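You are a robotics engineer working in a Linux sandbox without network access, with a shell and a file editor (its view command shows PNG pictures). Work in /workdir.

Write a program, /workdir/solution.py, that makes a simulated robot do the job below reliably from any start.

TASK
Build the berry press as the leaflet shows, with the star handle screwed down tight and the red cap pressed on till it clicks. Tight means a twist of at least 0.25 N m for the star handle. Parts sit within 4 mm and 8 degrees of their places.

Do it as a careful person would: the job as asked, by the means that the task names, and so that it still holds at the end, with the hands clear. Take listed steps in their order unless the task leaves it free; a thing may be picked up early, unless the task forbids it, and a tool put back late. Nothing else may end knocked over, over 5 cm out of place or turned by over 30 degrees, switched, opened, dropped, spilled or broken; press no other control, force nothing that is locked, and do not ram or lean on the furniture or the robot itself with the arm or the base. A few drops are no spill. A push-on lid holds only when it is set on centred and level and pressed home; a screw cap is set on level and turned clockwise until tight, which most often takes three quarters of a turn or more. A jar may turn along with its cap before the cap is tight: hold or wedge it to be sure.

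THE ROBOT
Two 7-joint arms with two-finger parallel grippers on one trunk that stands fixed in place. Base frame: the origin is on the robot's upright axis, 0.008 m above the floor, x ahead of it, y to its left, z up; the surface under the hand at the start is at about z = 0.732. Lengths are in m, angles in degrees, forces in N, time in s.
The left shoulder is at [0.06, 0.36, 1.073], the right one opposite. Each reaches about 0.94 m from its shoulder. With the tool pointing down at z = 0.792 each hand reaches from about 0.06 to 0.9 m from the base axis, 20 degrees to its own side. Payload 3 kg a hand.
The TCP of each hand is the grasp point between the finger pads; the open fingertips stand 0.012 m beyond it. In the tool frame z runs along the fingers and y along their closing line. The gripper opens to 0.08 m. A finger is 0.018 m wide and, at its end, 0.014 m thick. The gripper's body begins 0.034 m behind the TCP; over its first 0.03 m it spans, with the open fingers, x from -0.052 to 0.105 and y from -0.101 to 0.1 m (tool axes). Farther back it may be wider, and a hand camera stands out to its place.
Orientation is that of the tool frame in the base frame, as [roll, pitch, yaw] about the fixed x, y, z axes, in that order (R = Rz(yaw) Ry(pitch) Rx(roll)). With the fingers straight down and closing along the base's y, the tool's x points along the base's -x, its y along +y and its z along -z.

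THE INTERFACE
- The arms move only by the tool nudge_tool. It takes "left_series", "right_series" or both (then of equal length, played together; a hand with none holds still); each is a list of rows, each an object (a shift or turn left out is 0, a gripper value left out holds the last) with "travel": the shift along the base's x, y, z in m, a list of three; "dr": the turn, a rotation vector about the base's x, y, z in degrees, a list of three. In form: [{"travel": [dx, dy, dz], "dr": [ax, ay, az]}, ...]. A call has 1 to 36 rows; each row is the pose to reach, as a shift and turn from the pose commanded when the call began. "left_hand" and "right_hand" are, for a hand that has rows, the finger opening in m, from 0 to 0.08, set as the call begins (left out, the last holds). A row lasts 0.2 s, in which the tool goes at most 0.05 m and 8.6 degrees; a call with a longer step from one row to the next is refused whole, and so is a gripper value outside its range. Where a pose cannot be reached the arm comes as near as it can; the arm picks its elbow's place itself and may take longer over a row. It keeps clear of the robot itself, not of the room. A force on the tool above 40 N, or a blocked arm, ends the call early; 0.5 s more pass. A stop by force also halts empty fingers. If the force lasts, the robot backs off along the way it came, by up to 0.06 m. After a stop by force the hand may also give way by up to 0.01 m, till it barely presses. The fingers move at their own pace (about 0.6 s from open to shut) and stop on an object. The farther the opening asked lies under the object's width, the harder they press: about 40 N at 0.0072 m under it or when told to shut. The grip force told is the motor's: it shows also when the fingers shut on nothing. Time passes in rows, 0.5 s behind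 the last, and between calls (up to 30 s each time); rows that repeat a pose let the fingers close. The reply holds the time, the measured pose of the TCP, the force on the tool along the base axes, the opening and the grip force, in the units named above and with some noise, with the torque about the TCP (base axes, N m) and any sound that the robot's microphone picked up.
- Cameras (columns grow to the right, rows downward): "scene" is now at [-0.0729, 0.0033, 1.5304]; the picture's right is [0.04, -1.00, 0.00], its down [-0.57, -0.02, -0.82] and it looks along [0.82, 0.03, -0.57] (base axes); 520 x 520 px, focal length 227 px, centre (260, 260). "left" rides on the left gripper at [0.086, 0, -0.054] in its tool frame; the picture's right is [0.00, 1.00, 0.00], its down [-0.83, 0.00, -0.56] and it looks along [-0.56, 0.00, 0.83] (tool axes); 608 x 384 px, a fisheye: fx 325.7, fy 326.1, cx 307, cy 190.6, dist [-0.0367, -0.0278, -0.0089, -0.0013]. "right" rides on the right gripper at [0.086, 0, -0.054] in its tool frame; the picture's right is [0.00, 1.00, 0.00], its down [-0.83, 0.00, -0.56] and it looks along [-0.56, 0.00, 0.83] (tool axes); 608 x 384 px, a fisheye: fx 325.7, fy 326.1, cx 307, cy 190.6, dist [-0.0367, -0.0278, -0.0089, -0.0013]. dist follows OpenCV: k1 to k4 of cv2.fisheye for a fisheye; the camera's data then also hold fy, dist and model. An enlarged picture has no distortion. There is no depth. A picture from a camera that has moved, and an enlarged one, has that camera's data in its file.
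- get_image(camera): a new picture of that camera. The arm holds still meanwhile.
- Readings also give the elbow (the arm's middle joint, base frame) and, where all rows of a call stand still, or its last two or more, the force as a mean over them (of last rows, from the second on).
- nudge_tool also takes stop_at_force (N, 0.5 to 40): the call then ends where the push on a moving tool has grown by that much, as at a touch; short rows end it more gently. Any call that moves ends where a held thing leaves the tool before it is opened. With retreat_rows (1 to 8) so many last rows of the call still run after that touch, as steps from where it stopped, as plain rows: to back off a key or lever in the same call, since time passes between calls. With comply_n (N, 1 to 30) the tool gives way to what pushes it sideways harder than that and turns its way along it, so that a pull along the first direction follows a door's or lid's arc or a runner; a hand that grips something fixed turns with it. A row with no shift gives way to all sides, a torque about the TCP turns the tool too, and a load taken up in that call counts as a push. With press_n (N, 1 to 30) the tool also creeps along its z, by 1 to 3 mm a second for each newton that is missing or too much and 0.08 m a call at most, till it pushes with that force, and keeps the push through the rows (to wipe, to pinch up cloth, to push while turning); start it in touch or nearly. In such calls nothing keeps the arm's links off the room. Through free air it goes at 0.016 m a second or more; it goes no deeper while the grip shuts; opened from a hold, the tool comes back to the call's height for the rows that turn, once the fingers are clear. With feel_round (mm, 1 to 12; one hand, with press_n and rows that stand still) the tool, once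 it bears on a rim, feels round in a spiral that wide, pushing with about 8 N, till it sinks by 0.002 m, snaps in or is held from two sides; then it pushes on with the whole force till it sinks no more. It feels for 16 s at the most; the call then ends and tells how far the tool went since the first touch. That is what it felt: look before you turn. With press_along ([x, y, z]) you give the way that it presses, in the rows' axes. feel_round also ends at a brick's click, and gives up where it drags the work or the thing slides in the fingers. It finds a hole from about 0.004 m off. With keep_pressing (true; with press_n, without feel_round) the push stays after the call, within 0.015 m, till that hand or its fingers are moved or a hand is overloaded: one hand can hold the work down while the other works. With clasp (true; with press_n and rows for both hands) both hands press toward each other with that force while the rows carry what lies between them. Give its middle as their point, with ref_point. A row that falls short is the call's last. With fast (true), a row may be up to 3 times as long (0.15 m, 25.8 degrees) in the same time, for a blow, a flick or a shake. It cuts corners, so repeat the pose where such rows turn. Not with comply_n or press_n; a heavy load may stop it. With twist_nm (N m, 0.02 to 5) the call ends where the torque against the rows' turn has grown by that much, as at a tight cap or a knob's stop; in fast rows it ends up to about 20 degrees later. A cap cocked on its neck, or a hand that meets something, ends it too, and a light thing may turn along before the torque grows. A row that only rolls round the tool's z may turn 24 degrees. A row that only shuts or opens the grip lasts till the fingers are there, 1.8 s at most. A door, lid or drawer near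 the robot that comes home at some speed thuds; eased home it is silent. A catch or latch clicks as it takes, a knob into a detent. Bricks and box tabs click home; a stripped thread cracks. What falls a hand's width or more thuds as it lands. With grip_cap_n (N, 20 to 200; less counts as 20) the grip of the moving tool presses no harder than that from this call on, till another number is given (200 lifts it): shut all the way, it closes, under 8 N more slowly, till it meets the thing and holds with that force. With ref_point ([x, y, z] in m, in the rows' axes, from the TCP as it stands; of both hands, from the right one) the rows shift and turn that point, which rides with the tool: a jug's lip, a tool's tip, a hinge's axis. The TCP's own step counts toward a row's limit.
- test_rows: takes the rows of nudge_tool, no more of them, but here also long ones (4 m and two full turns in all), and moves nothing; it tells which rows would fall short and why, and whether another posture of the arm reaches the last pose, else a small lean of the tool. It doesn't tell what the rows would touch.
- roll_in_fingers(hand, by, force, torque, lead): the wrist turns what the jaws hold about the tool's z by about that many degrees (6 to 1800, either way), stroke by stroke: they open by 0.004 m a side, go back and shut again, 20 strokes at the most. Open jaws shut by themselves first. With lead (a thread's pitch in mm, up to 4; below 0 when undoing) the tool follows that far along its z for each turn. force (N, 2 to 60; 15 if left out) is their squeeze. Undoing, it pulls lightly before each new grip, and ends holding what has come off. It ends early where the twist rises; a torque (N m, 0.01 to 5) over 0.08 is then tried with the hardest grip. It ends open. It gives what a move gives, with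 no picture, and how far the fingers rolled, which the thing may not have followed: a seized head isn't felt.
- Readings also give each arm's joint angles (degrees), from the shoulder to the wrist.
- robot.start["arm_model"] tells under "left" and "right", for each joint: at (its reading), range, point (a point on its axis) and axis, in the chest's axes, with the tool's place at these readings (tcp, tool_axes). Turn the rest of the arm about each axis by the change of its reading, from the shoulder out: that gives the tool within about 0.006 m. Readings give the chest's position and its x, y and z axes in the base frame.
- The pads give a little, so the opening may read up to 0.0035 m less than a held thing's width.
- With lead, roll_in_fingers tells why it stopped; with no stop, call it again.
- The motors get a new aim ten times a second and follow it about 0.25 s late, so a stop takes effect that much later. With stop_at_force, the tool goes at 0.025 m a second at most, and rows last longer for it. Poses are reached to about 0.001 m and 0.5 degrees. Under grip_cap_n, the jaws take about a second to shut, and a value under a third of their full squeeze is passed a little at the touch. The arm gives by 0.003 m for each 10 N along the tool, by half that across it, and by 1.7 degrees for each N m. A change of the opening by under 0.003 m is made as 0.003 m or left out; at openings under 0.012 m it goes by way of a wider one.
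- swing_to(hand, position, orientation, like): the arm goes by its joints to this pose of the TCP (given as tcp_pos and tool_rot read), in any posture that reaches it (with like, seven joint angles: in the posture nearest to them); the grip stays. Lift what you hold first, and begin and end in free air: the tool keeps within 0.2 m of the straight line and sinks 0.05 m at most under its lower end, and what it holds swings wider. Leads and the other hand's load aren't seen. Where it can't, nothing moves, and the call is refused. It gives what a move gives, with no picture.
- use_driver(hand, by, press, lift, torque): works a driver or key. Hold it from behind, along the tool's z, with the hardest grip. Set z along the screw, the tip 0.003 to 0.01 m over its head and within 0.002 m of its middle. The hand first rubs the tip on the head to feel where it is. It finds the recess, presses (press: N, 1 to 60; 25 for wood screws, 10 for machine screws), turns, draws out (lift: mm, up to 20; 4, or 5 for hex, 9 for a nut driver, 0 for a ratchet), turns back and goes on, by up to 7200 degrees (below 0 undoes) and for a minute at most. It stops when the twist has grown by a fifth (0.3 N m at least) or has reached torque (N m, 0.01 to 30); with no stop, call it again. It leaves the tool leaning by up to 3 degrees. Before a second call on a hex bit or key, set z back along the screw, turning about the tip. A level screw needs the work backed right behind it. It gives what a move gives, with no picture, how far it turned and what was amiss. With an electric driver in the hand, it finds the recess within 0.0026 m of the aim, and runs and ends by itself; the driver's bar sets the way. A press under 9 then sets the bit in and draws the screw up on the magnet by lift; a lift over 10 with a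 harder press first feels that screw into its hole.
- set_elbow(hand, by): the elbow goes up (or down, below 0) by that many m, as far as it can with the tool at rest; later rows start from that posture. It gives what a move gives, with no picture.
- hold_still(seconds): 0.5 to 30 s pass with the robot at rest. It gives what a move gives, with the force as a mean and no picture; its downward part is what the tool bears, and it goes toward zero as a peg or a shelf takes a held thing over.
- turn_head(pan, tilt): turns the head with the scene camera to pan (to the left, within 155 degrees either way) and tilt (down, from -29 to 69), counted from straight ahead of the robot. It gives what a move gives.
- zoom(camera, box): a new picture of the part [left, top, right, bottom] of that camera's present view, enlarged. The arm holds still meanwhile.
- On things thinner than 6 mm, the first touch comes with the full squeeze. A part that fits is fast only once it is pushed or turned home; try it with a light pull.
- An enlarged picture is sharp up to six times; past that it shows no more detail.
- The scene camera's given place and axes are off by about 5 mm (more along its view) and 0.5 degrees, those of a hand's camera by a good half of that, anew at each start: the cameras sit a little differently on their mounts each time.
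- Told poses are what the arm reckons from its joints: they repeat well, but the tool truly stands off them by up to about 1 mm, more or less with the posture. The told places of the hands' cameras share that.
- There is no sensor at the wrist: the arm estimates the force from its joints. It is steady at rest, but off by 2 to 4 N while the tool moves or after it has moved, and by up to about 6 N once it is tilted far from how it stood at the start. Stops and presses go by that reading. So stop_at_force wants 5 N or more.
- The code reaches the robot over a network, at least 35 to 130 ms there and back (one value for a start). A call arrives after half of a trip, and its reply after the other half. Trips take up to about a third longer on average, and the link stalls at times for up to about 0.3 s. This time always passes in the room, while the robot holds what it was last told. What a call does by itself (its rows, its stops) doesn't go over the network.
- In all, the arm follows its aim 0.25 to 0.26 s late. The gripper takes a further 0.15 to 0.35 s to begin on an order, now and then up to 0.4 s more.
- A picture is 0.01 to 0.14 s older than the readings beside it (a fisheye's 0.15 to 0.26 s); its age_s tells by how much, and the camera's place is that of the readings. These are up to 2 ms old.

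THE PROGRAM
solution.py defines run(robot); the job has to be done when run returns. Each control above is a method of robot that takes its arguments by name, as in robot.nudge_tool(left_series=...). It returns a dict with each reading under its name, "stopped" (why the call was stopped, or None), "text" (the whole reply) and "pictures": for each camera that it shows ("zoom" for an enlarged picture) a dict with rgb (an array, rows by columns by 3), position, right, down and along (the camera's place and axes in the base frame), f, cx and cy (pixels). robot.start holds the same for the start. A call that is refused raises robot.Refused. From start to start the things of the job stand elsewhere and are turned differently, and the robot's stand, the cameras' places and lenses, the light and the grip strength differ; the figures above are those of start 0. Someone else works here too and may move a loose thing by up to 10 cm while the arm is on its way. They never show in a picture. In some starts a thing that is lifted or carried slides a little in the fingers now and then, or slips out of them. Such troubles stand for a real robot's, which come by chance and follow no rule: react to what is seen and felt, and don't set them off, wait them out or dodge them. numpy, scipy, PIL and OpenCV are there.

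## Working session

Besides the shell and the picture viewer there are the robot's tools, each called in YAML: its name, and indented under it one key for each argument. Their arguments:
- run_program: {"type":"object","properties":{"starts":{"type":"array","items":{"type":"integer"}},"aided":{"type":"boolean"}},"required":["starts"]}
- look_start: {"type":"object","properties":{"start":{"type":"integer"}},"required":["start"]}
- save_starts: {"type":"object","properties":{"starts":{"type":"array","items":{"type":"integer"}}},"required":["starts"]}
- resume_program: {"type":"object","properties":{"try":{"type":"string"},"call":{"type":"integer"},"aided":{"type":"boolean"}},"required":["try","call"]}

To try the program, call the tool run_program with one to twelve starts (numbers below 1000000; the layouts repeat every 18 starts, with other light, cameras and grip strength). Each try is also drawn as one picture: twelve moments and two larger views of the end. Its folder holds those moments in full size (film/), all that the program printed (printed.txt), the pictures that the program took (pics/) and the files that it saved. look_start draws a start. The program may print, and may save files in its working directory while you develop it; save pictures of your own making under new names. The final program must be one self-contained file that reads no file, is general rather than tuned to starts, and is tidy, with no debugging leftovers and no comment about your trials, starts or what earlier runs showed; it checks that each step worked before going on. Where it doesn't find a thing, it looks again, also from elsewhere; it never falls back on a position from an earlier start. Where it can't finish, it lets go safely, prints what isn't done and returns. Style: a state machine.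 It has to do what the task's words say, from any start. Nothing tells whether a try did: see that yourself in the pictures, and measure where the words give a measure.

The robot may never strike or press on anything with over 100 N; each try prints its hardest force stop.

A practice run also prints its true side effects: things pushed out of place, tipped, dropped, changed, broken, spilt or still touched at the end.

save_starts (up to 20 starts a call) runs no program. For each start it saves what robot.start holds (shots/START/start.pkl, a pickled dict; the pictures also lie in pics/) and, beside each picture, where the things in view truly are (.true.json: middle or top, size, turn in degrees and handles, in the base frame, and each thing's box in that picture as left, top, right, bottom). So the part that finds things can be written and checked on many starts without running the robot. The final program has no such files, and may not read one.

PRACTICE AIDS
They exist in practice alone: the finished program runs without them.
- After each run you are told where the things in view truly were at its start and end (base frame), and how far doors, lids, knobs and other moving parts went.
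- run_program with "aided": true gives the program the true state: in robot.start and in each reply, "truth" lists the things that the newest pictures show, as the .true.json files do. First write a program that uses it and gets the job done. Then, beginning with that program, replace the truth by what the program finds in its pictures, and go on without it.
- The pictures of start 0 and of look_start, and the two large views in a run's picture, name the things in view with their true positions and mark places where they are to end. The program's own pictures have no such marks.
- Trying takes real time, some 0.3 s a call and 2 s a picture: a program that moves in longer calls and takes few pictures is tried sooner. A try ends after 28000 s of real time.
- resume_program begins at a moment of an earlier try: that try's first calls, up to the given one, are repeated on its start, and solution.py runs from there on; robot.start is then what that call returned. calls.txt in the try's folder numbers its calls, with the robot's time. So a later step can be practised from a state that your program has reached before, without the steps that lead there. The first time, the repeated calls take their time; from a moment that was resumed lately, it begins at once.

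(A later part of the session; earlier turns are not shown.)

View /workdir/a.png

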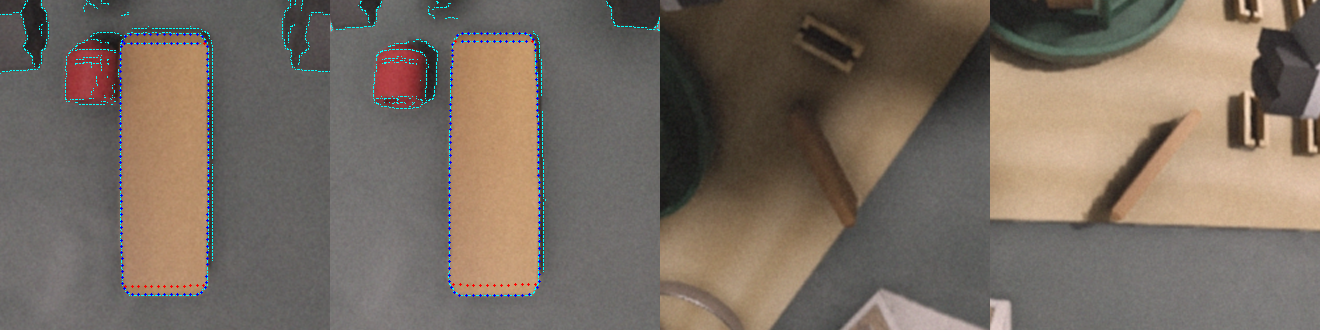

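```bash
cd /workdir; wc -l src/*.py dev/*.py; cat mk.sh; cat src/a_head.py src/b_shapes.py src/c_parts.py
```

```text
   108 src/a_head.py
   132 src/b_shapes.py
   169 src/c_parts.py
   260 src/d_vision.py
    72 src/e_kin.py
   232 src/f_arm.py
   180 src/g_scene.py
   550 src/h_build.py
    14 dev/cal.py
    20 dev/ch.py
    15 dev/ch2.py
    57 dev/collect.py
    17 dev/d2.py
     8 dev/d3.py
    56 dev/data.py
    76 dev/debug.py
    29 dev/dr.py
    17 dev/drops.py
    36 dev/dry.py
    76 dev/kin.py
    12 dev/last.py
    60 dev/lg.py
    69 dev/meas.py
    27 dev/meas2.py
    88 dev/mech.py
    46 dev/mkres.py
    92 dev/p0_head.py
    21 dev/sn.py
    10 dev/st.py
    27 dev/syn.py
   170 dev/t.py
     9 dev/t0.py
    11 dev/t1.py
    14 dev/t10.py
    17 dev/t2.py
    36 dev/t3.py
    28 dev/t4.py
    31 dev/t5.py
    23 dev/t6.py
    15 dev/t7.py
     8 dev/t8.py
    25 dev/t9.py
     8 dev/v1.py
    24 dev/v2.py
    13 dev/v3.py
    15 dev/x1.py
  3023 total
#!/bin/sh
cd /workdir; cat src/[a-h]_*.py > solution.py; [ "$1" = final ] || cat dev/debug.py >> solution.py
python -c "import solution"; wc -l solution.py
"""Build the berry press: staves, hoop, plate, spacer, washer, star handle, cap.

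Every part is known by its shape. The head camera finds it roughly and a hand
camera fits the shape to the picture's edges: where the part lies, how it sits
in the fingers, and whether it ended in its place. Grips and paths are chosen
against the arms' reach and a model of everything seen so far. The class Build
at the end is the state machine. Lengths are in m, angles in degrees, and poses
are 4 x 4 matrices in the base frame unless said otherwise.
"""
from copy import copy
from dataclasses import dataclass
from functools import cache, partial
from itertools import combinations, islice, product

import cv2
import numpy as np
from numpy.linalg import inv, norm
from scipy.spatial import ConvexHull, KDTree
from scipy.spatial.distance import cdist
from scipy.spatial.transform import Rotation

MM = 0.001
UP = np.array([0.0, 0.0, 1.0])


# --------------------------------------------------------------------- poses

def shift(x=0.0, y=0.0, z=0.0):
    pose = np.eye(4)
    pose[:3, 3] = x, y, z
    return pose


def turn(axis, degrees):
    pose = np.eye(4)
    pose[:3, :3] = Rotation.from_euler(axis, degrees, degrees=True).as_matrix()
    return pose


def leaning(heading, lean):
    """A tool that points down and by `lean` towards the heading, its camera on that side."""
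    return turn("z", heading) @ turn("y", -lean) @ turn("x", 180)


def carry(pose, points):
    """The points of a frame, seen from outside it."""
    return np.asarray(points) @ pose[:3, :3].T + pose[:3, 3]


def within(pose, points):
    """Outside points, seen from within a frame."""
    return (np.asarray(points) - pose[:3, 3]) @ pose[:3, :3]


def nudged(pose, travel=(0, 0, 0), spin=(0, 0, 0)):
    """The pose, shifted and spun (a rotation vector, radians) about its own origin."""
    result = pose.copy()
    result[:3, :3] = cv2.Rodrigues(np.array(spin, float))[0] @ pose[:3, :3]
    result[:3, 3] += travel
    return result


def raised(pose, height):
    return nudged(pose, UP * height)


def placed(pose, point):
    return nudged(pose, np.asarray(point) - pose[:3, 3])


def change(first, second):
    """The travel and spin that lead from one pose to another."""
    spin = Rotation.from_matrix(second[:3, :3] @ first[:3, :3].T).as_rotvec()
    return second[:3, 3] - first[:3, 3], spin


def through(poses, step=0.04, degrees=7.5):
    """Evenly spaced poses along a path, after its first one."""
    legs = [change(first, second) for first, second in zip(poses, poses[1:])]
    lengths = [max(norm(travel) / step, np.degrees(norm(spin)) / degrees, 1e-6) for travel, spin in legs]
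    marks = np.cumsum([0] + lengths)
    path = []
    for done in np.interp(spaced(0, marks[-1], 1)[1:], marks, range(len(poses))):
        leg = min(int(done), len(legs) - 1)
        path.append(nudged(poses[leg], *np.multiply(legs[leg], done - leg)))
    return path


def unit(vectors):
    return vectors / np.maximum(norm(vectors, axis=-1, keepdims=True), 1e-12)


def angle(first, second):
    return np.degrees(np.arccos(np.clip(unit(first) @ unit(second), -1, 1)))


def bearing(vector):
    return np.degrees(np.arctan2(vector[1], vector[0]))


def spaced(first, last, step):
    return np.linspace(first, last, int(np.ceil(norm(np.subtract(last, first)) / step)) + 1)


def lattice(*axes):
    return np.stack(np.meshgrid(*axes, indexing="ij"), -1).reshape(-1, len(axes))


# -------------------------------------------------------------------- shapes
# Shapes are given in mm. An edge is a row of a point and the edge's direction there.

def line(first, last, step):
    count = max(1, round(norm(last - first) / step))
    parts = (np.arange(count)[:, None] + 0.5) / count
    return np.hstack([first + parts * (last - first), np.tile(unit(last - first), (count, 1))])


def circle(centre, radius, step):
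    around = np.linspace(0, 2 * np.pi, max(8, round(2 * np.pi * radius / step)), endpoint=False)
    outward = np.stack([np.cos(around), np.sin(around), 0 * around], 1)
    return np.hstack([centre + radius * outward, np.cross(UP, outward)])


def polar(radius, degrees, height=0.0):
    return np.array([radius * np.cos(np.radians(degrees)), radius * np.sin(np.radians(degrees)), height])


class Tube:
    """An upright round solid, with a bore or a narrower top if wanted."""

    def __init__(self, outer, bottom, top, bore=0, crown=None, at=(0, 0, 0)):
        sizes = MM * np.array([outer, bottom, top, bore, crown or outer])
        self.outer, self.bottom, self.top, self.bore, self.crown = sizes
        self.at = MM * np.array(at)

    def radius(self, height):
        return self.outer + (self.crown - self.outer) * (height - self.bottom) / (self.top - self.bottom)

    def gap(self, points):
        x, y, z = (points - self.at).T
        out = np.hypot(x, y)
        wall = np.maximum(out - self.radius(z), self.bore - out if self.bore else -np.inf)
        return np.maximum(wall, np.maximum(self.bottom - z, z - self.top))

    def edges(self, eye, step):
        ends = self.bottom + 0.1 * MM, self.top - 0.1 * MM
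        found = [circle(self.at + UP * z, radius, step)
                 for z in ends for radius in (self.radius(z), self.bore) if radius]
        eye = eye - self.at
        aside = np.degrees(np.arccos(np.clip(self.radius(eye[2]) / max(norm(eye[:2]), MM), -1, 1)))
        for side in (aside, -aside) if 0 < aside < 180 else ():
            found.append(line(*(self.at + polar(self.radius(z), bearing(eye) + side, z) for z in ends), step))
        return np.vstack(found)

    def skin(self, step):
        heights = spaced(self.bottom, self.top, 1.5 * step)
        return np.vstack([circle(self.at + UP * z, self.radius(z), step)[:, :3] for z in heights])


class Block:
    """A convex solid, given by its corners."""

    def __init__(self, corners, pose=shift()):
        corners = carry(pose, MM * np.vstack(corners))
        self.planes = np.unique(ConvexHull(corners).equations.round(7), axis=0)
        faces = abs(corners @ self.planes[:, :3].T + self.planes[:, 3]) < 1e-6
        self.lines = [(corners[a], corners[b]) for a, b in combinations(range(len(corners)), 2)
                      if (faces[a] & faces[b]).sum() > 1]
        self.drawn = {}

    def gap(self, points):
        return (self.planes[:, :3] @ points.T + self.planes[:, 3:]).max(0)

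    def edges(self, eye, step):
        if step not in self.drawn:
            self.drawn[step] = np.vstack([line(*ends, step) for ends in self.lines])
        return self.drawn[step]

    def skin(self, step):
        return np.vstack([spaced(*ends, step) for ends in self.lines])


def box(xs, ys, zs, pose=shift()):
    return Block(lattice(xs, ys, zs), pose)


class Shape:
    """Solids joined into one, and marks: further straight edges on their surface."""

    def __init__(self, *solids, marks=()):
        self.solids, self.marks = solids, MM * np.array(marks)
        self.skin = np.vstack([solid.skin(4 * MM) for solid in solids])
        self.low, self.high = self.skin.min(0), self.skin.max(0)
        self.size = norm(self.high - self.low)
        self.step = min(MM + self.size / 80, 8 * MM)

    def gap(self, points, most=0.03):
        """How far the points lie outside the shape at least, counted up to `most`."""
        gaps = np.full(len(points), most)
        near = ((points > self.low - most) & (points < self.high + most)).all(1)
        if near.any():
            gaps[near] = np.min([solid.gap(points[near]) for solid in self.solids], 0, initial=most)
        return gaps

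    def hides(self, points, eye):
        """Which of the points the shape hides from an eye."""
        rays = unit(eye - points) + 1e-12
        walls = (np.stack([self.low - MM, self.high + MM])[:, None] - points) / rays
        first, last = walls.min(0).max(1), np.minimum(walls.max(0).min(1), norm(eye - points, axis=1) - 0.03)
        depths = np.r_[0, MM, np.arange(2.5 * MM, self.size, 2.5 * MM)] + np.maximum(first, 0)[:, None]
        which, step = np.nonzero(depths < last[:, None])
        inside = self.gap(points[which] + rays[which] * depths[which, step, None]) < -0.05 * MM
        return np.bincount(which[inside], minlength=len(points)) > 0

    def outline(self, eye, step):
        """The edges that an eye sees of the shape, evenly spaced as it sees them."""
        edges = np.vstack([solid.edges(eye, step) for solid in self.solids]
                          + [line(*ends, step) for ends in self.marks])
        lengths = norm(np.cross(edges[:, 3:], unit(eye - edges[:, :3])), axis=1)
        edges = edges[np.diff(np.cumsum(lengths).round(), prepend=0) > 0]
        return edges[~self.hides(edges[:, :3], eye)]


@cache
def hand_shape(opening):
    """The gripper with its camera and wrist, in the tool frame, for an opening in whole mm."""
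    fingers = []
    for side in (1, -1):
        def across(*offsets):
            return side * (opening / 2 + np.array(offsets))
        fingers += [box((-9, 9), across(0, 14), (-7, 12)),
                    Block([lattice((-9, 9), across(5, 15), [-7]), lattice((-11, 11), across(9, 26), (-20, -34))])]
    return Shape(*fingers,
                 box((-20, 20), (-103, 103), (-100, -34)),
                 box((-52, 0), (-18, 18), (-80, -40)),
                 box((74, 110), (-20, 20), (-87, -53)),
                 Block([lattice([26], (-8, 8), (-100, -88)), lattice([80], (-8, 8), (-80, -68))]),
                 Tube(34, -100, -45, crown=20), Tube(46, -135, -100), Tube(60, -290, -135))


# ------------------------------------------------------------------ the parts
# The pan's origin is the middle of its underside, that of every other part its centre.

@dataclass(eq=False)
class Thing:
    shape: Shape
    pose: np.ndarray = None

    @property
    def place(self):
        return self.pose[:3, 3]

    @property
    def skin(self):
        return carry(self.pose, self.shape.skin)

    def gap(self, points, most=0.03):
        return self.shape.gap(within(self.pose, points), most)

    def hides(self, points, eye):
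        return self.shape.hides(within(self.pose, points), within(self.pose, eye))


@dataclass(eq=False)
class Hold:
    tool: np.ndarray        # the tool's pose in the frame of the upright part
    width: float
    cost: float
    room: float = 0.014     # how much wider than the part the fingers come down

    @property
    def opening(self):
        return self.width + self.room


@dataclass(eq=False)
class Kind:
    name: str
    shape: Shape
    turns: list             # the turns that leave it as it is
    holds: list
    seats: list = ()        # where it belongs, in the pan's frame
    entry: float = 0.0      # from how far above its seat it is guided
    drop: float = 0.0       # from how far above its seat it may be let go
    proud: float = 0.0      # how far above its seat it stays till it is fastened
    clarity: float = 0.57   # the share of its edges that a picture has to bear out


@dataclass(eq=False)
class Part(Thing):
    kind: Kind = None
    seat: np.ndarray = None     # the seat that it was given
    last_seen: np.ndarray = None
    mounted: bool = False       # it is on the press
    done: bool = False          # and needs no more fastening

    def lose(self, last_seen):
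        self.pose, self.last_seen = None, last_seen
        self.mounted = self.done = False


def facing(headings):
    return [turn("z", heading) for heading in headings]


def turns(count, either_way_up=False):
    flips = (0, 180) if either_way_up else (0,)
    return [turn("x", flip) @ turn("z", 360 * k / count) for flip in flips for k in range(count)]


def holds(width, point, heading, costs):
    """Holds across a width at a point (mm), one for each lean that has a cost."""
    return [Hold(shift(*MM * np.array(point)) @ leaning(heading, lean), width * MM, cost)
            for lean, cost in costs.items()]


def spare_holds(shape, widths, heights, aside=0, short=8):
    """Fingertip holds from all round, for a part that has fallen: across each heading's width, at each height."""
    spares = [Hold(shift(0, aside * MM, height * MM) @ leaning(heading, lean) @ shift(z=-short * MM), width * MM,
                   6 + abs(heading) / 30 + abs(abs(lean) - 50) / 100 + rank / 4, 7 * MM)
              for (heading, width), (rank, height), lean
              in product(widths.items(), enumerate(heights), range(-170, 180, 20))]
    return [hold for hold in spares if hand_shape(round(hold.opening / MM)).gap(within(hold.tool, shape.skin)).min() > MM]


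def grounded(shape, pose):
    """A pose, raised till the shape's lowest point is at height 0."""
    return raised(pose, -carry(pose, shape.skin)[:, 2].min())


def any_rests(kind):
    """Poses of a part every way up, leaving out those that look the same."""
    either_way_up = kind.turns[-1][2, 2] < 0
    rolls = range(0, 360 * (1 + either_way_up) // len(kind.turns), 30)
    return [grounded(kind.shape, turn("zyz", (roll, tilt, heading)))
            for roll, tilt in product(rolls, range(0, 181 - 90 * either_way_up, 15))
            for heading in np.arange(0, 360, 360 / round(1 + 29 * np.sin(np.radians(tilt))))]


SLOT = np.array([[41, -15, 30], [51, -15, 30], [51, 15, 30], [41, 15, 30]])
SPOUT_AND_POSTS = Shape(
    Block([lattice((-12, 12), [-82], (10, 24)), lattice((-7, 7), [-108], (10, 20))]),
    *(Tube(4.2, 12, 66, at=polar(59.6, 22.5 + 90 * k)) for k in range(4)))
STAVE_CORNERS = np.vstack([lattice((-4.5, 4.5), (-14.5, 14.5), (-41.2, 41.2)),
                           lattice((-2.6, 2.6), (-12.5, 12.5), (-45, 45))])
# At these leans the spindle passes between the gripper's body and its camera.
ROUND_SPINDLE = {46: 0, 54: 0.4}
ANY_LEAN = {**ROUND_SPINDLE, 22: 0.3, 0: 0.3}

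PAN = Kind(
    "pan",
    Shape(Tube(83.8, 11, 24, bore=78.8), Tube(79.5, 0, 12, crown=83.5), *SPOUT_AND_POSTS.solids,
          Block([polar(59.3, 22.5 + 45 * k, z) for k in range(8) for z in (12, 30)]),
          Tube(5.7, 30, 141), Tube(4.2, 140, 168), Tube(4.2, 168, 170, crown=2.8),
          marks=[carry(pose, SLOT[[side - 1, side]]) for pose in turns(8) for side in range(4)]),
    turns(24), holds(11.4, (0, 0, 90), 0, {48: 0}), clarity=0.5)
STAVE = Kind(
    "stave", Shape(Block(STAVE_CORNERS)), turns(2, True),
    holds(9, (0, -5.5, 37), 90, {38: 0}) + holds(9, (0, -2, 38), 90, {46: 0.3, 54: 1, -46: 2})
    + holds(9, (0, -10, 36), 90, {31: 0.4})
    + holds(29, (-11, 0, 36), 180, {-35: 3, -50: 3, -65: 3}) + holds(29, (-9, 0, 36), 0, {70: 3.5}),
    [pose @ shift(0.046, 0, 0.057) for pose in turns(8)], entry=0.018, drop=0.012)
HOOP = Kind(
    "hoop", Shape(Tube(57.4, -9, 9, bore=54.5)), turns(24, True),
    [hold for side in (-56, 56) for hold in holds(4.4, (0, side, 11), 0, {**ROUND_SPINDLE, 20: 6, -20: 6})],
    [shift(z=0.075)], entry=0.036, drop=0.034)
PLATE = Kind(
    "pressing plate", Shape(Tube(39, -18, -8.8, bore=6.5), Tube(14, -8.8, 21, bore=6.5)), turns(24),
    holds(28, (0, 0, 14), 0, ROUND_SPINDLE),
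    [shift(z=0.051)], entry=0.140, drop=0.07)
SPACER = Kind(
    "spacer", Shape(Tube(22.8, -21.7, 21.7, bore=6.7)), turns(24, True),
    holds(46, (0, 0, 15), 0, {**ROUND_SPINDLE, -46: 1.5}),
    [shift(z=0.094)], entry=0.098, drop=0.02, clarity=0.64)
WASHER = Kind(
    "washer", Shape(Tube(14.7, -5, 5, bore=7.4)), turns(24, True),
    holds(30, (0, 0, 10.5), 0, {**ROUND_SPINDLE, 22: 0.3, 62: 1.2}) + holds(30, (0, 0, 8), 0, {0: 0.3}),
    [shift(z=0.121)], entry=0.054, drop=0.025)
HANDLE = Kind(
    "star handle",
    Shape(Tube(13.5, -12, -3.5, bore=6.4), Tube(20.7, -4, 12, bore=6.4),
          *(Tube(6.4, -4, 12, at=polar(19.6, 60 * k)) for k in range(6))),
    turns(6), holds(48, (0, 0, 7), 0, ANY_LEAN),
    [shift(z=0.138)], entry=0.044, drop=0.016, proud=0.008, clarity=0.52)
CAP = Kind(
    "red cap", Shape(Tube(9, -10, 6, bore=5), Tube(9, 6, 10, crown=4.8)), turns(24),
    holds(18, (0, 0, 8), 0, ANY_LEAN) + holds(18, (-4, 0, 11), 0, {35: 1.2})
    + holds(18, (-6.5, 0, 3), 180, {-35: 1.5, -50: 1.5, -65: 1.5}),
    [shift(z=0.168)], entry=0.012, drop=0.005, proud=0.002, clarity=0.68)
STAVE.holds += spare_holds(STAVE.shape, {0: 29, 16: 30, -16: 30, 32: 29, -32: 29, 90: 9}, (18, 27, 0, 35, 9, 42))
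STAVE.holds += spare_holds(STAVE.shape, {90: 9}, (18, 30, 0, 40), aside=8)
PLATE.holds += spare_holds(PLATE.shape, {0: 28}, [8], short=3)
SPACER.holds += spare_holds(SPACER.shape, {0: 46}, (0, 12), short=3)
WASHER.holds += spare_holds(WASHER.shape, {0: 30}, [0])
HANDLE.holds += spare_holds(HANDLE.shape, {0: 48, 30: 52}, [4])
CAP.holds += spare_holds(CAP.shape, {0: 18}, [0])

# The board's origin is the middle of its top, with x to the back and the rack on the left.
BOARD = box((-128, 128), (-390, 390), (-9, 0))
TABLE = box((-700, 500), (-900, 900), (-400, -9))
GROUND = Shape(BOARD, TABLE)
LEAFLET_CORNERS = np.vstack([lattice((-96, 96), (-210, 210), [0]), lattice((54, 57), (-210, 210), [265])])
LEAFLET = Shape(Block(LEAFLET_CORNERS))
BEHIND_BOARD = Block([lattice((135, 500), (-600, 30), [-9]), lattice((285, 500), (-600, 30), [270])])
HOLDERS = [shift(x, y, 0.045) @ turn("z", 90) for y, x in lattice(0.145 + 0.052 * np.arange(4), (-0.05, 0.05))]
RACK = Shape(*(box((-10, 10), (-22, 22), (-45, -31), pose) for pose in HOLDERS))
BOARD_WITH_STAVES = Shape(BOARD, *(Block(STAVE_CORNERS, pose) for pose in HOLDERS))
```

```bash
cd /workdir; cat src/d_vision.py src/e_kin.py
```

```text
# -------------------------------------------------------------------- seeing

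DIRECTIONS = 12


def crosswise(slants):
    return np.stack([-np.sin(slants), np.cos(slants)], 1)


def votes(slants):
    """Weights for edges that give each direction the same say; they add up to 1, or less for very few."""
    normals = crosswise(slants)
    return (normals @ inv(normals.T @ normals + np.eye(2)) * normals).sum(1) / 2


class View:
    """The edges in one picture, and the camera that took it.

    The mount's pose is how far the camera truly stands off its told place.
    """

    def __init__(self, picture, mount, hand=None):
        self.mount, self.hand, self.rgb = mount, hand, picture["rgb"]
        self.told = shift(*picture["position"])
        axes = np.array([picture[axis] for axis in ("right", "down", "along")])
        self.told[:3, :3] = Rotation.from_matrix(axes.T).as_matrix()
        self.focal = np.array([picture["f"], picture.get("fy", picture["f"])])
        self.centre = np.array([picture["cx"], picture["cy"]]) - 0.5
        self.bend = picture.get("dist")
        self.corner = np.array(self.rgb.shape[1::-1]) - 1
        self.index(*self.find_edges())

    def find_edges(self):
        """The pixels on sharp edges (shadows have soft ones), and each edge's slant."""
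        image = cv2.GaussianBlur(self.rgb.astype(np.float32), (0, 0), 0.9)
        gain = 25 / np.sqrt(cv2.blur(image, (15, 15)) + 15)
        across, down = ((cv2.Sobel(image, -1, *order) * gain).astype(np.int16) for order in ((1, 0), (0, 1)))
        steepness = np.hypot(across, down).max(2)
        least = max(2.5 * np.median(steepness), 18)
        sharp = steepness > 1.8 * cv2.erode(steepness, np.ones((5, 5)))
        rows, columns = np.nonzero(sharp * cv2.Canny(across, down, least, 1.7 * least, L2gradient=True))
        slopes = across[rows, columns] + 1j * down[rows, columns]
        return np.stack([columns, rows], 1), np.angle(-(slopes ** 2).sum(1)) / 2

    def index(self, spots, slants):
        """Keep edges for lookup: in a tree, and as a map of distances for each direction."""
        self.spots, self.slants, self.tree = spots, slants, KDTree(self.features(spots, slants))
        self.distances = np.ones((DIRECTIONS, *self.rgb.shape[:2]), np.uint8)
        for number, layer in enumerate(self.distances):
            columns, rows = spots[np.cos(2 * (slants - np.pi * number / DIRECTIONS)) > 0.83].T
            layer[rows, columns] = 0
            layer[:] = cv2.convertScaleAbs(np.minimum(cv2.distanceTransform(layer, cv2.DIST_L2, 3), 99), alpha=4)
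            layer[[0, -1]] = layer[:, [0, -1]] = 255

    def without(self, things):
        """This view, less the edges that the hand and known things account for."""
        known = np.zeros(self.rgb.shape[:2], np.uint8)
        for thing in filter(None, [*things, self.hand]):
            for solid in thing.shape.solids:
                points = carry(thing.pose, solid.skin(4 * MM))
                pixels = self.project(points[self.shows(points)]).round().astype(np.int32)
                if len(pixels):
                    cv2.fillConvexPoly(known, cv2.convexHull(pixels), 1)
        kept = cv2.dilate(known, np.ones((5, 5)))[self.spots[:, 1], self.spots[:, 0]] == 0
        rest = copy(self)
        rest.index(self.spots[kept], self.slants[kept])
        return rest

    @staticmethod
    def features(pixels, slants):
        return np.column_stack([pixels, 3 * np.cos(2 * slants), 3 * np.sin(2 * slants)])

    @property
    def pose(self):
        return self.told @ self.mount.pose

    @property
    def eye(self):
        return self.pose[:3, 3]

    def scale(self, point):
        """Pixels to the metre at a point."""
        return self.focal[0] / norm(point - self.eye, axis=-1)

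    def project(self, points):
        points = within(self.pose, points)
        if self.bend is None:
            return points[..., :2] / points[..., 2:] * self.focal + self.centre
        out = np.hypot(points[..., :1], points[..., 1:2]) + 1e-12
        off = np.minimum(np.arctan2(out, points[..., 2:]), 1.2)
        return points[..., :2] * (off / out * np.polyval([*self.bend[::-1], 1], off * off)) * self.focal + self.centre

    def shows(self, points):
        pixels = self.project(points)
        return ((pixels > 3) & (pixels < self.corner - 3)).all(1) & (angle(points - self.eye, self.pose[:3, 2]) < 57)

    def edges(self, thing, others):
        """The edges of a thing that the picture should show, in the thing's frame."""
        edges = thing.shape.outline(within(thing.pose, self.eye), thing.shape.step)
        points = carry(thing.pose, edges[:, :3])
        shown = self.shows(points)
        for other in [*others, self.hand]:
            if other not in (thing, None):
                shown[shown] = ~other.hides(points[shown], self.eye)
        return edges[shown]

    def draw(self, edges, poses):
        """Where the edges come to lie in the picture for each pose, and their slants."""
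        turned = poses[:, :3, :3].transpose(0, 2, 1)
        points = edges[:, :3] @ turned + poses[:, None, :3, 3]
        pixels = self.project(points)
        along = self.project(points + 0.1 * MM * edges[:, 3:] @ turned) - pixels
        return pixels, np.arctan2(along[..., 1], along[..., 0])

    def likeness(self, edges, poses, slack):
        """For each pose, the share of the edges that lie on the picture's, give or take the slack."""
        if not len(edges):
            return np.zeros(len(poses))
        pixels, slants = self.draw(edges[::len(edges) // 120 + 1], poses)
        columns, rows = np.clip(pixels + 0.5, 0, self.corner).astype(int).T
        layers = np.rint(slants.T * (DIRECTIONS / np.pi)).astype(int) % DIRECTIONS
        worth = np.exp(-(np.arange(256) / 4 / (1 + slack * self.scale(poses[0, :3, 3]))) ** 2)
        return votes(slants[0]) @ worth[self.distances[layers, rows, columns]]

    def matches(self, edges, pose, slack):
        """Which edges the picture shows, their slants, and the ways in pixels to where it shows them."""
        (pixels,), (slants,) = self.draw(edges, pose[None])
        far, nearest = self.tree.query(self.features(pixels, slants))
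        return far < 1.2 + slack * self.scale(carry(pose, edges[:, :3])), slants, self.spots[nearest] - pixels

    def misses(self, edges, pose, slack):
        """The edges' points that have a match, their miss in pixels, and how a shift would change it."""
        found, slants, ways = self.matches(edges, pose, slack)
        points, normals = carry(pose, edges[found, None, :3]), crosswise(slants[found])
        moved = (self.project(points + 1e-5 * np.eye(3)) - self.project(points)) / 1e-5
        return points[:, 0], (ways[found] * normals).sum(1), (moved @ normals[..., None])[..., 0]


class Doubt:
    """How far a thing may be off its pose: in mm along and degrees about the axes of a frame."""

    def __init__(self, thing, travel, spin, frame=None):
        self.thing, self.start, self.off = thing, thing.pose, np.zeros(6)
        self.frame = shift(*thing.place) if frame is None else frame
        self.spread = np.r_[np.multiply(travel, [MM] * 3), np.radians(spin) * np.ones(3)]

    def poses(self, offs):
        steps = offs * self.spread
        motions = np.tile(np.eye(4), (len(steps), 1, 1))
        motions[:, :3, :3], motions[:, :3, 3] = Rotation.from_rotvec(steps[:, 3:]).as_matrix(), steps[:, :3]
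        return self.frame @ motions @ inv(self.frame) @ self.start

    def settle(self, off):
        self.off, self.thing.pose = off, self.poses(off[None])[0]

    def slopes(self, frame, points, pulls):
        pulls = pulls @ frame[:3, :3]
        return np.hstack([pulls, np.cross(within(frame, points), pulls)]) * self.spread


def scatter(doubt, views, others):
    """Try many poses within the doubt, ever closer round the best ones."""
    chance, thing = np.random.default_rng(0), doubt.thing
    reach = doubt.spread[:3].max() + doubt.spread[3:].max() * thing.shape.size / 4
    best, width = np.zeros((30, 6)), 1.0
    while width == 1 or width * reach > 0.8 * MM:
        offs = np.vstack([best, np.repeat(best, 20, 0) + width * chance.normal(size=(600, 6))])
        poses = doubt.poses(offs)
        scores = np.mean([view.likeness(view.edges(thing, others), poses, width * reach / 4) for view in views], 0)
        best = offs[np.argsort(0.002 * (offs ** 2).sum(1) - scores)[:30]]
        doubt.settle(best[0])
        width *= 0.6


def refine(doubts, views, others):
    """Least squares on the edges, for things and camera mounts alike."""
    mounts = [view.mount for view in views]
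    pairs = [(view, doubt.thing) for view in views for doubt in doubts if doubt.thing not in mounts]
    for count, slack in enumerate(MM * np.array([2, 1.5, 1, 1, 0.7, 0.7, 0.5, 0.5])):
        if count % 4 == 0:
            outlines = [view.edges(thing, others) for view, thing in pairs]
        slopes, wanted = [np.eye(6 * len(doubts))], [-doubt.off for doubt in doubts]
        for (view, thing), edges in zip(pairs, outlines):
            points, misses, pulls = view.misses(edges, thing.pose, slack)
            weights = 4 / np.sqrt(len(edges) + 20) / np.hypot(1, 2 * misses / (1 + slack * view.scale(points)))
            pulls = pulls * weights[:, None]
            slopes.append(np.hstack([doubt.slopes(doubt.frame, points, pulls) if doubt.thing is thing
                                     else doubt.slopes(view.pose, points, -pulls) * (doubt.thing is view.mount)
                                     for doubt in doubts]))
            wanted.append(misses * weights)
        steps = np.linalg.lstsq(np.vstack(slopes), np.concatenate(wanted))[0]
        for doubt, step in zip(doubts, steps.reshape(-1, 6)):
            doubt.settle(doubt.off + step)


def agreement(thing, views, others):
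    """The share of a thing's edges that the pictures bear out; the worst picture counts.

    A crease between two faces may not show in flat light, so only a missing contour counts against it.
    """
    shares = []
    for view in views:
        edges = view.edges(thing, others)
        behind = edges[:, :3] + MM * unit(edges[:, :3] - within(thing.pose, view.eye))
        found, slants, _ = view.matches(edges, thing.pose, 0.5 * MM)
        due = found | (thing.shape.gap(behind) > -0.15 * MM)
        shares.append(votes(slants[due]) @ found[due])
    return min(shares)


def fit(doubt, views, others):
    """Move a thing to where the pictures show it, and tell how well they do."""
    scatter(doubt, views, others)
    refine([doubt], views, others)
    return agreement(doubt.thing, views, others)


def locate(thing, view, others):
    """Fit an upright thing that may be some centimetres off its place, in any direction."""
    thing.pose = next(likely_poses([view], thing.shape, [thing.pose], lattice(*[spaced(-0.05, 0.05, 0.005)] * 3), 1))
    return fit(Doubt(thing, 7, (0.01, 0.01, 3)), [view], others)


def calibrate(thing, views, others):
    """Find an upright thing and the cameras' mounts together, from views all round it."""
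    mounts = list(dict.fromkeys(view.mount for view in views))
    slopes, wanted = [0.1 * np.eye(3 * len(mounts), 3 * len(mounts) + 3)], [np.zeros(3 * len(mounts))]
    for view in views:
        locate(thing, view, others)
        slopes.append(np.hstack([-view.pose[:3, :3] * (mount is view.mount) for mount in mounts] + [np.eye(3)]))
        wanted.append(thing.place)
    *offsets, place = np.linalg.lstsq(np.vstack(slopes), np.concatenate(wanted))[0].reshape(-1, 3)
    thing.pose = placed(thing.pose, place)
    for mount, offset in zip(mounts, offsets):
        mount.pose = mount.pose @ shift(*offset)
    refine([Doubt(thing, 5, (0.01, 0.01, 2))] + [Doubt(mount, 4, 0.4) for mount in mounts], views, others)
    return agreement(thing, views, others)


def likely_poses(views, shape, lies, spots, count):
    """The most promising poses for a shape that lies in one of some ways on one of the spots."""
    poses, scores = [], []
    cells = np.unique((spots - spots.min(0)) // (0.23 if len(views) == 1 else 0.14), axis=0, return_inverse=True)[1]
    for lie, cell in product(lies, np.unique(cells)):
        batch, score = np.tile(lie, (np.sum(cells == cell), 1, 1)), 1
        batch[:, :3, 3] += spots[cells == cell]
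        for view in views:
            edges = shape.outline(within(batch.mean(0), view.eye), 2.5 * shape.step)
            score = score * view.likeness(edges, batch, 2 * MM + shape.size / 100)
            kept = np.argsort(-score)[:len(batch) // 20 + 3]
            batch, score = batch[kept], score[kept]
        poses.append(batch)
        scores.append(score)
    poses, scores = np.vstack(poses), np.concatenate(scores)
    for _ in range(count):
        best = poses[scores.argmax()]
        yield best
        scores[(norm((poses - best)[:, :2, 3], axis=1) < 0.015) & (angle(poses[:, :3, 2], best[:3, 2]) < 25)] = -1


# ---------------------------------------------------------------- kinematics

class Linkage:
    """One arm's joints, for many postures at once. Angles are in radians here.

    The ranges are narrowed to postures with the elbow well bent and the wrist not flipped.
    """

    SEEDS = np.radians([[0, 30, 0, 90, 0, 60, 0], [0, 40, 0, 130, 0, -25, 0]])

    def __init__(self, model, chest):
        self.rest = np.radians(model["at"])
        self.low, self.high = np.radians(model["range"]).T
        self.low[3:6] = np.radians([44, -125, -30])
        self.high[4] = np.radians(125)
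        self.points = carry(chest, model["point"])
        self.axes = unit(np.array(model["axis"]) @ chest[:3, :3].T)
        self.tool = shift(*model["tcp"])
        self.tool[:3, :3] = Rotation.from_matrix(np.array(model["tool_axes"]).T).as_matrix()
        self.tool = chest @ self.tool
        self.shoulder = self.points[0]

    def forward(self, joints):
        """The tool's poses, and a point on each joint's axis with that axis."""
        frame = np.tile(np.eye(4), (len(joints), 1, 1))
        points, axes = [], []
        for point, axis, turned in zip(self.points, self.axes, (joints - self.rest).T):
            points.append(frame[:, :3, :3] @ point + frame[:, :3, 3])
            axes.append(frame[:, :3, :3] @ axis)
            step = np.tile(np.eye(4), (len(joints), 1, 1))
            step[:, :3, :3] = Rotation.from_rotvec(turned[:, None] * axis).as_matrix()
            step[:, :3, 3] = point - step[:, :3, :3] @ point
            frame = frame @ step
        return frame @ self.tool, np.stack(points, 1), np.stack(axes, 1)

    def solve(self, poses, near=None):
        """Postures for the poses, and their strain (infinite where out of reach)."""
        seeds = self.SEEDS if near is None else near[None]
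        joints = np.tile(seeds, (len(poses), 1))
        poses = np.repeat(poses, len(seeds), 0)
        if near is None:
            joints[:, 0] = np.radians(bearing((poses[:, :3, 3] - self.shoulder).T)) * self.axes[0, 2]
        middle, half = (self.high + self.low) / 2, (self.high - self.low) / 2
        for count in range(32):
            tool, points, axes = self.forward(joints)
            miss = np.hstack([(poses - tool)[:, :3, 3], 0.3 * (poses - tool)[:, :3, 2]])
            slope = np.concatenate([np.cross(axes, tool[:, None, :3, 3] - points),
                                    0.3 * np.cross(axes, tool[:, None, :3, 2])], 2)
            ease = -0.2 * ((joints - middle) / half) ** 5 - joints * [0, 0, 0.3, 0, 0, 0, 0]
            ease *= (count < 24) * np.array([1, 1, 1, 1, 1, 1, 0])
            wanted = miss - np.einsum("nji,nj->ni", slope, ease)
            square = slope.transpose(0, 2, 1) @ slope + np.eye(6) * (1e-2 if count < 8 else 1e-4)
            step = ease + (slope @ np.linalg.solve(square, wanted[..., None]))[..., 0]
            step /= np.maximum(1, abs(step).max(1, keepdims=True) / 0.4)
            joints = np.clip(joints + step, self.low, self.high)
        tool, _, axes = self.forward(joints)
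        have, want = tool[:, :3, 0], poses[:, :3, 0]
        joints[:, 6] += np.arctan2((np.cross(have, want) * axes[:, 6]).sum(1), (have * want).sum(1))
        joints[:, 6] -= 2 * np.pi * np.round((joints[:, 6] - (middle if near is None else near)[6]) / (2 * np.pi))
        room = np.degrees(np.minimum(joints - self.low, self.high - joints))
        strain = 2 * np.exp(-room / 14).sum(1) + 0.3 * joints[:, 2] ** 2 + 0.2 * joints[:, 4] ** 2
        strain[(norm(miss, axis=1) > MM) | (room[:, 6] < 6)] = np.inf
        better = np.arange(0, len(poses), len(seeds)) + strain.reshape(-1, len(seeds)).argmin(1)
        return joints[better], strain[better]

    def forearm(self, joints):
        """The centres of balls of FOREARM_RADIUS that cover the forearm in one posture."""
        _, (points,), (axes,) = self.forward(joints[None])
        back, inward = unit(points[3] - points[5]), axes[5] * self.axes[0, 2]
        return points[5] + lattice((0, 0.07, 0.14, 0.21), (0, 0.065)) @ np.stack([back, inward])
```

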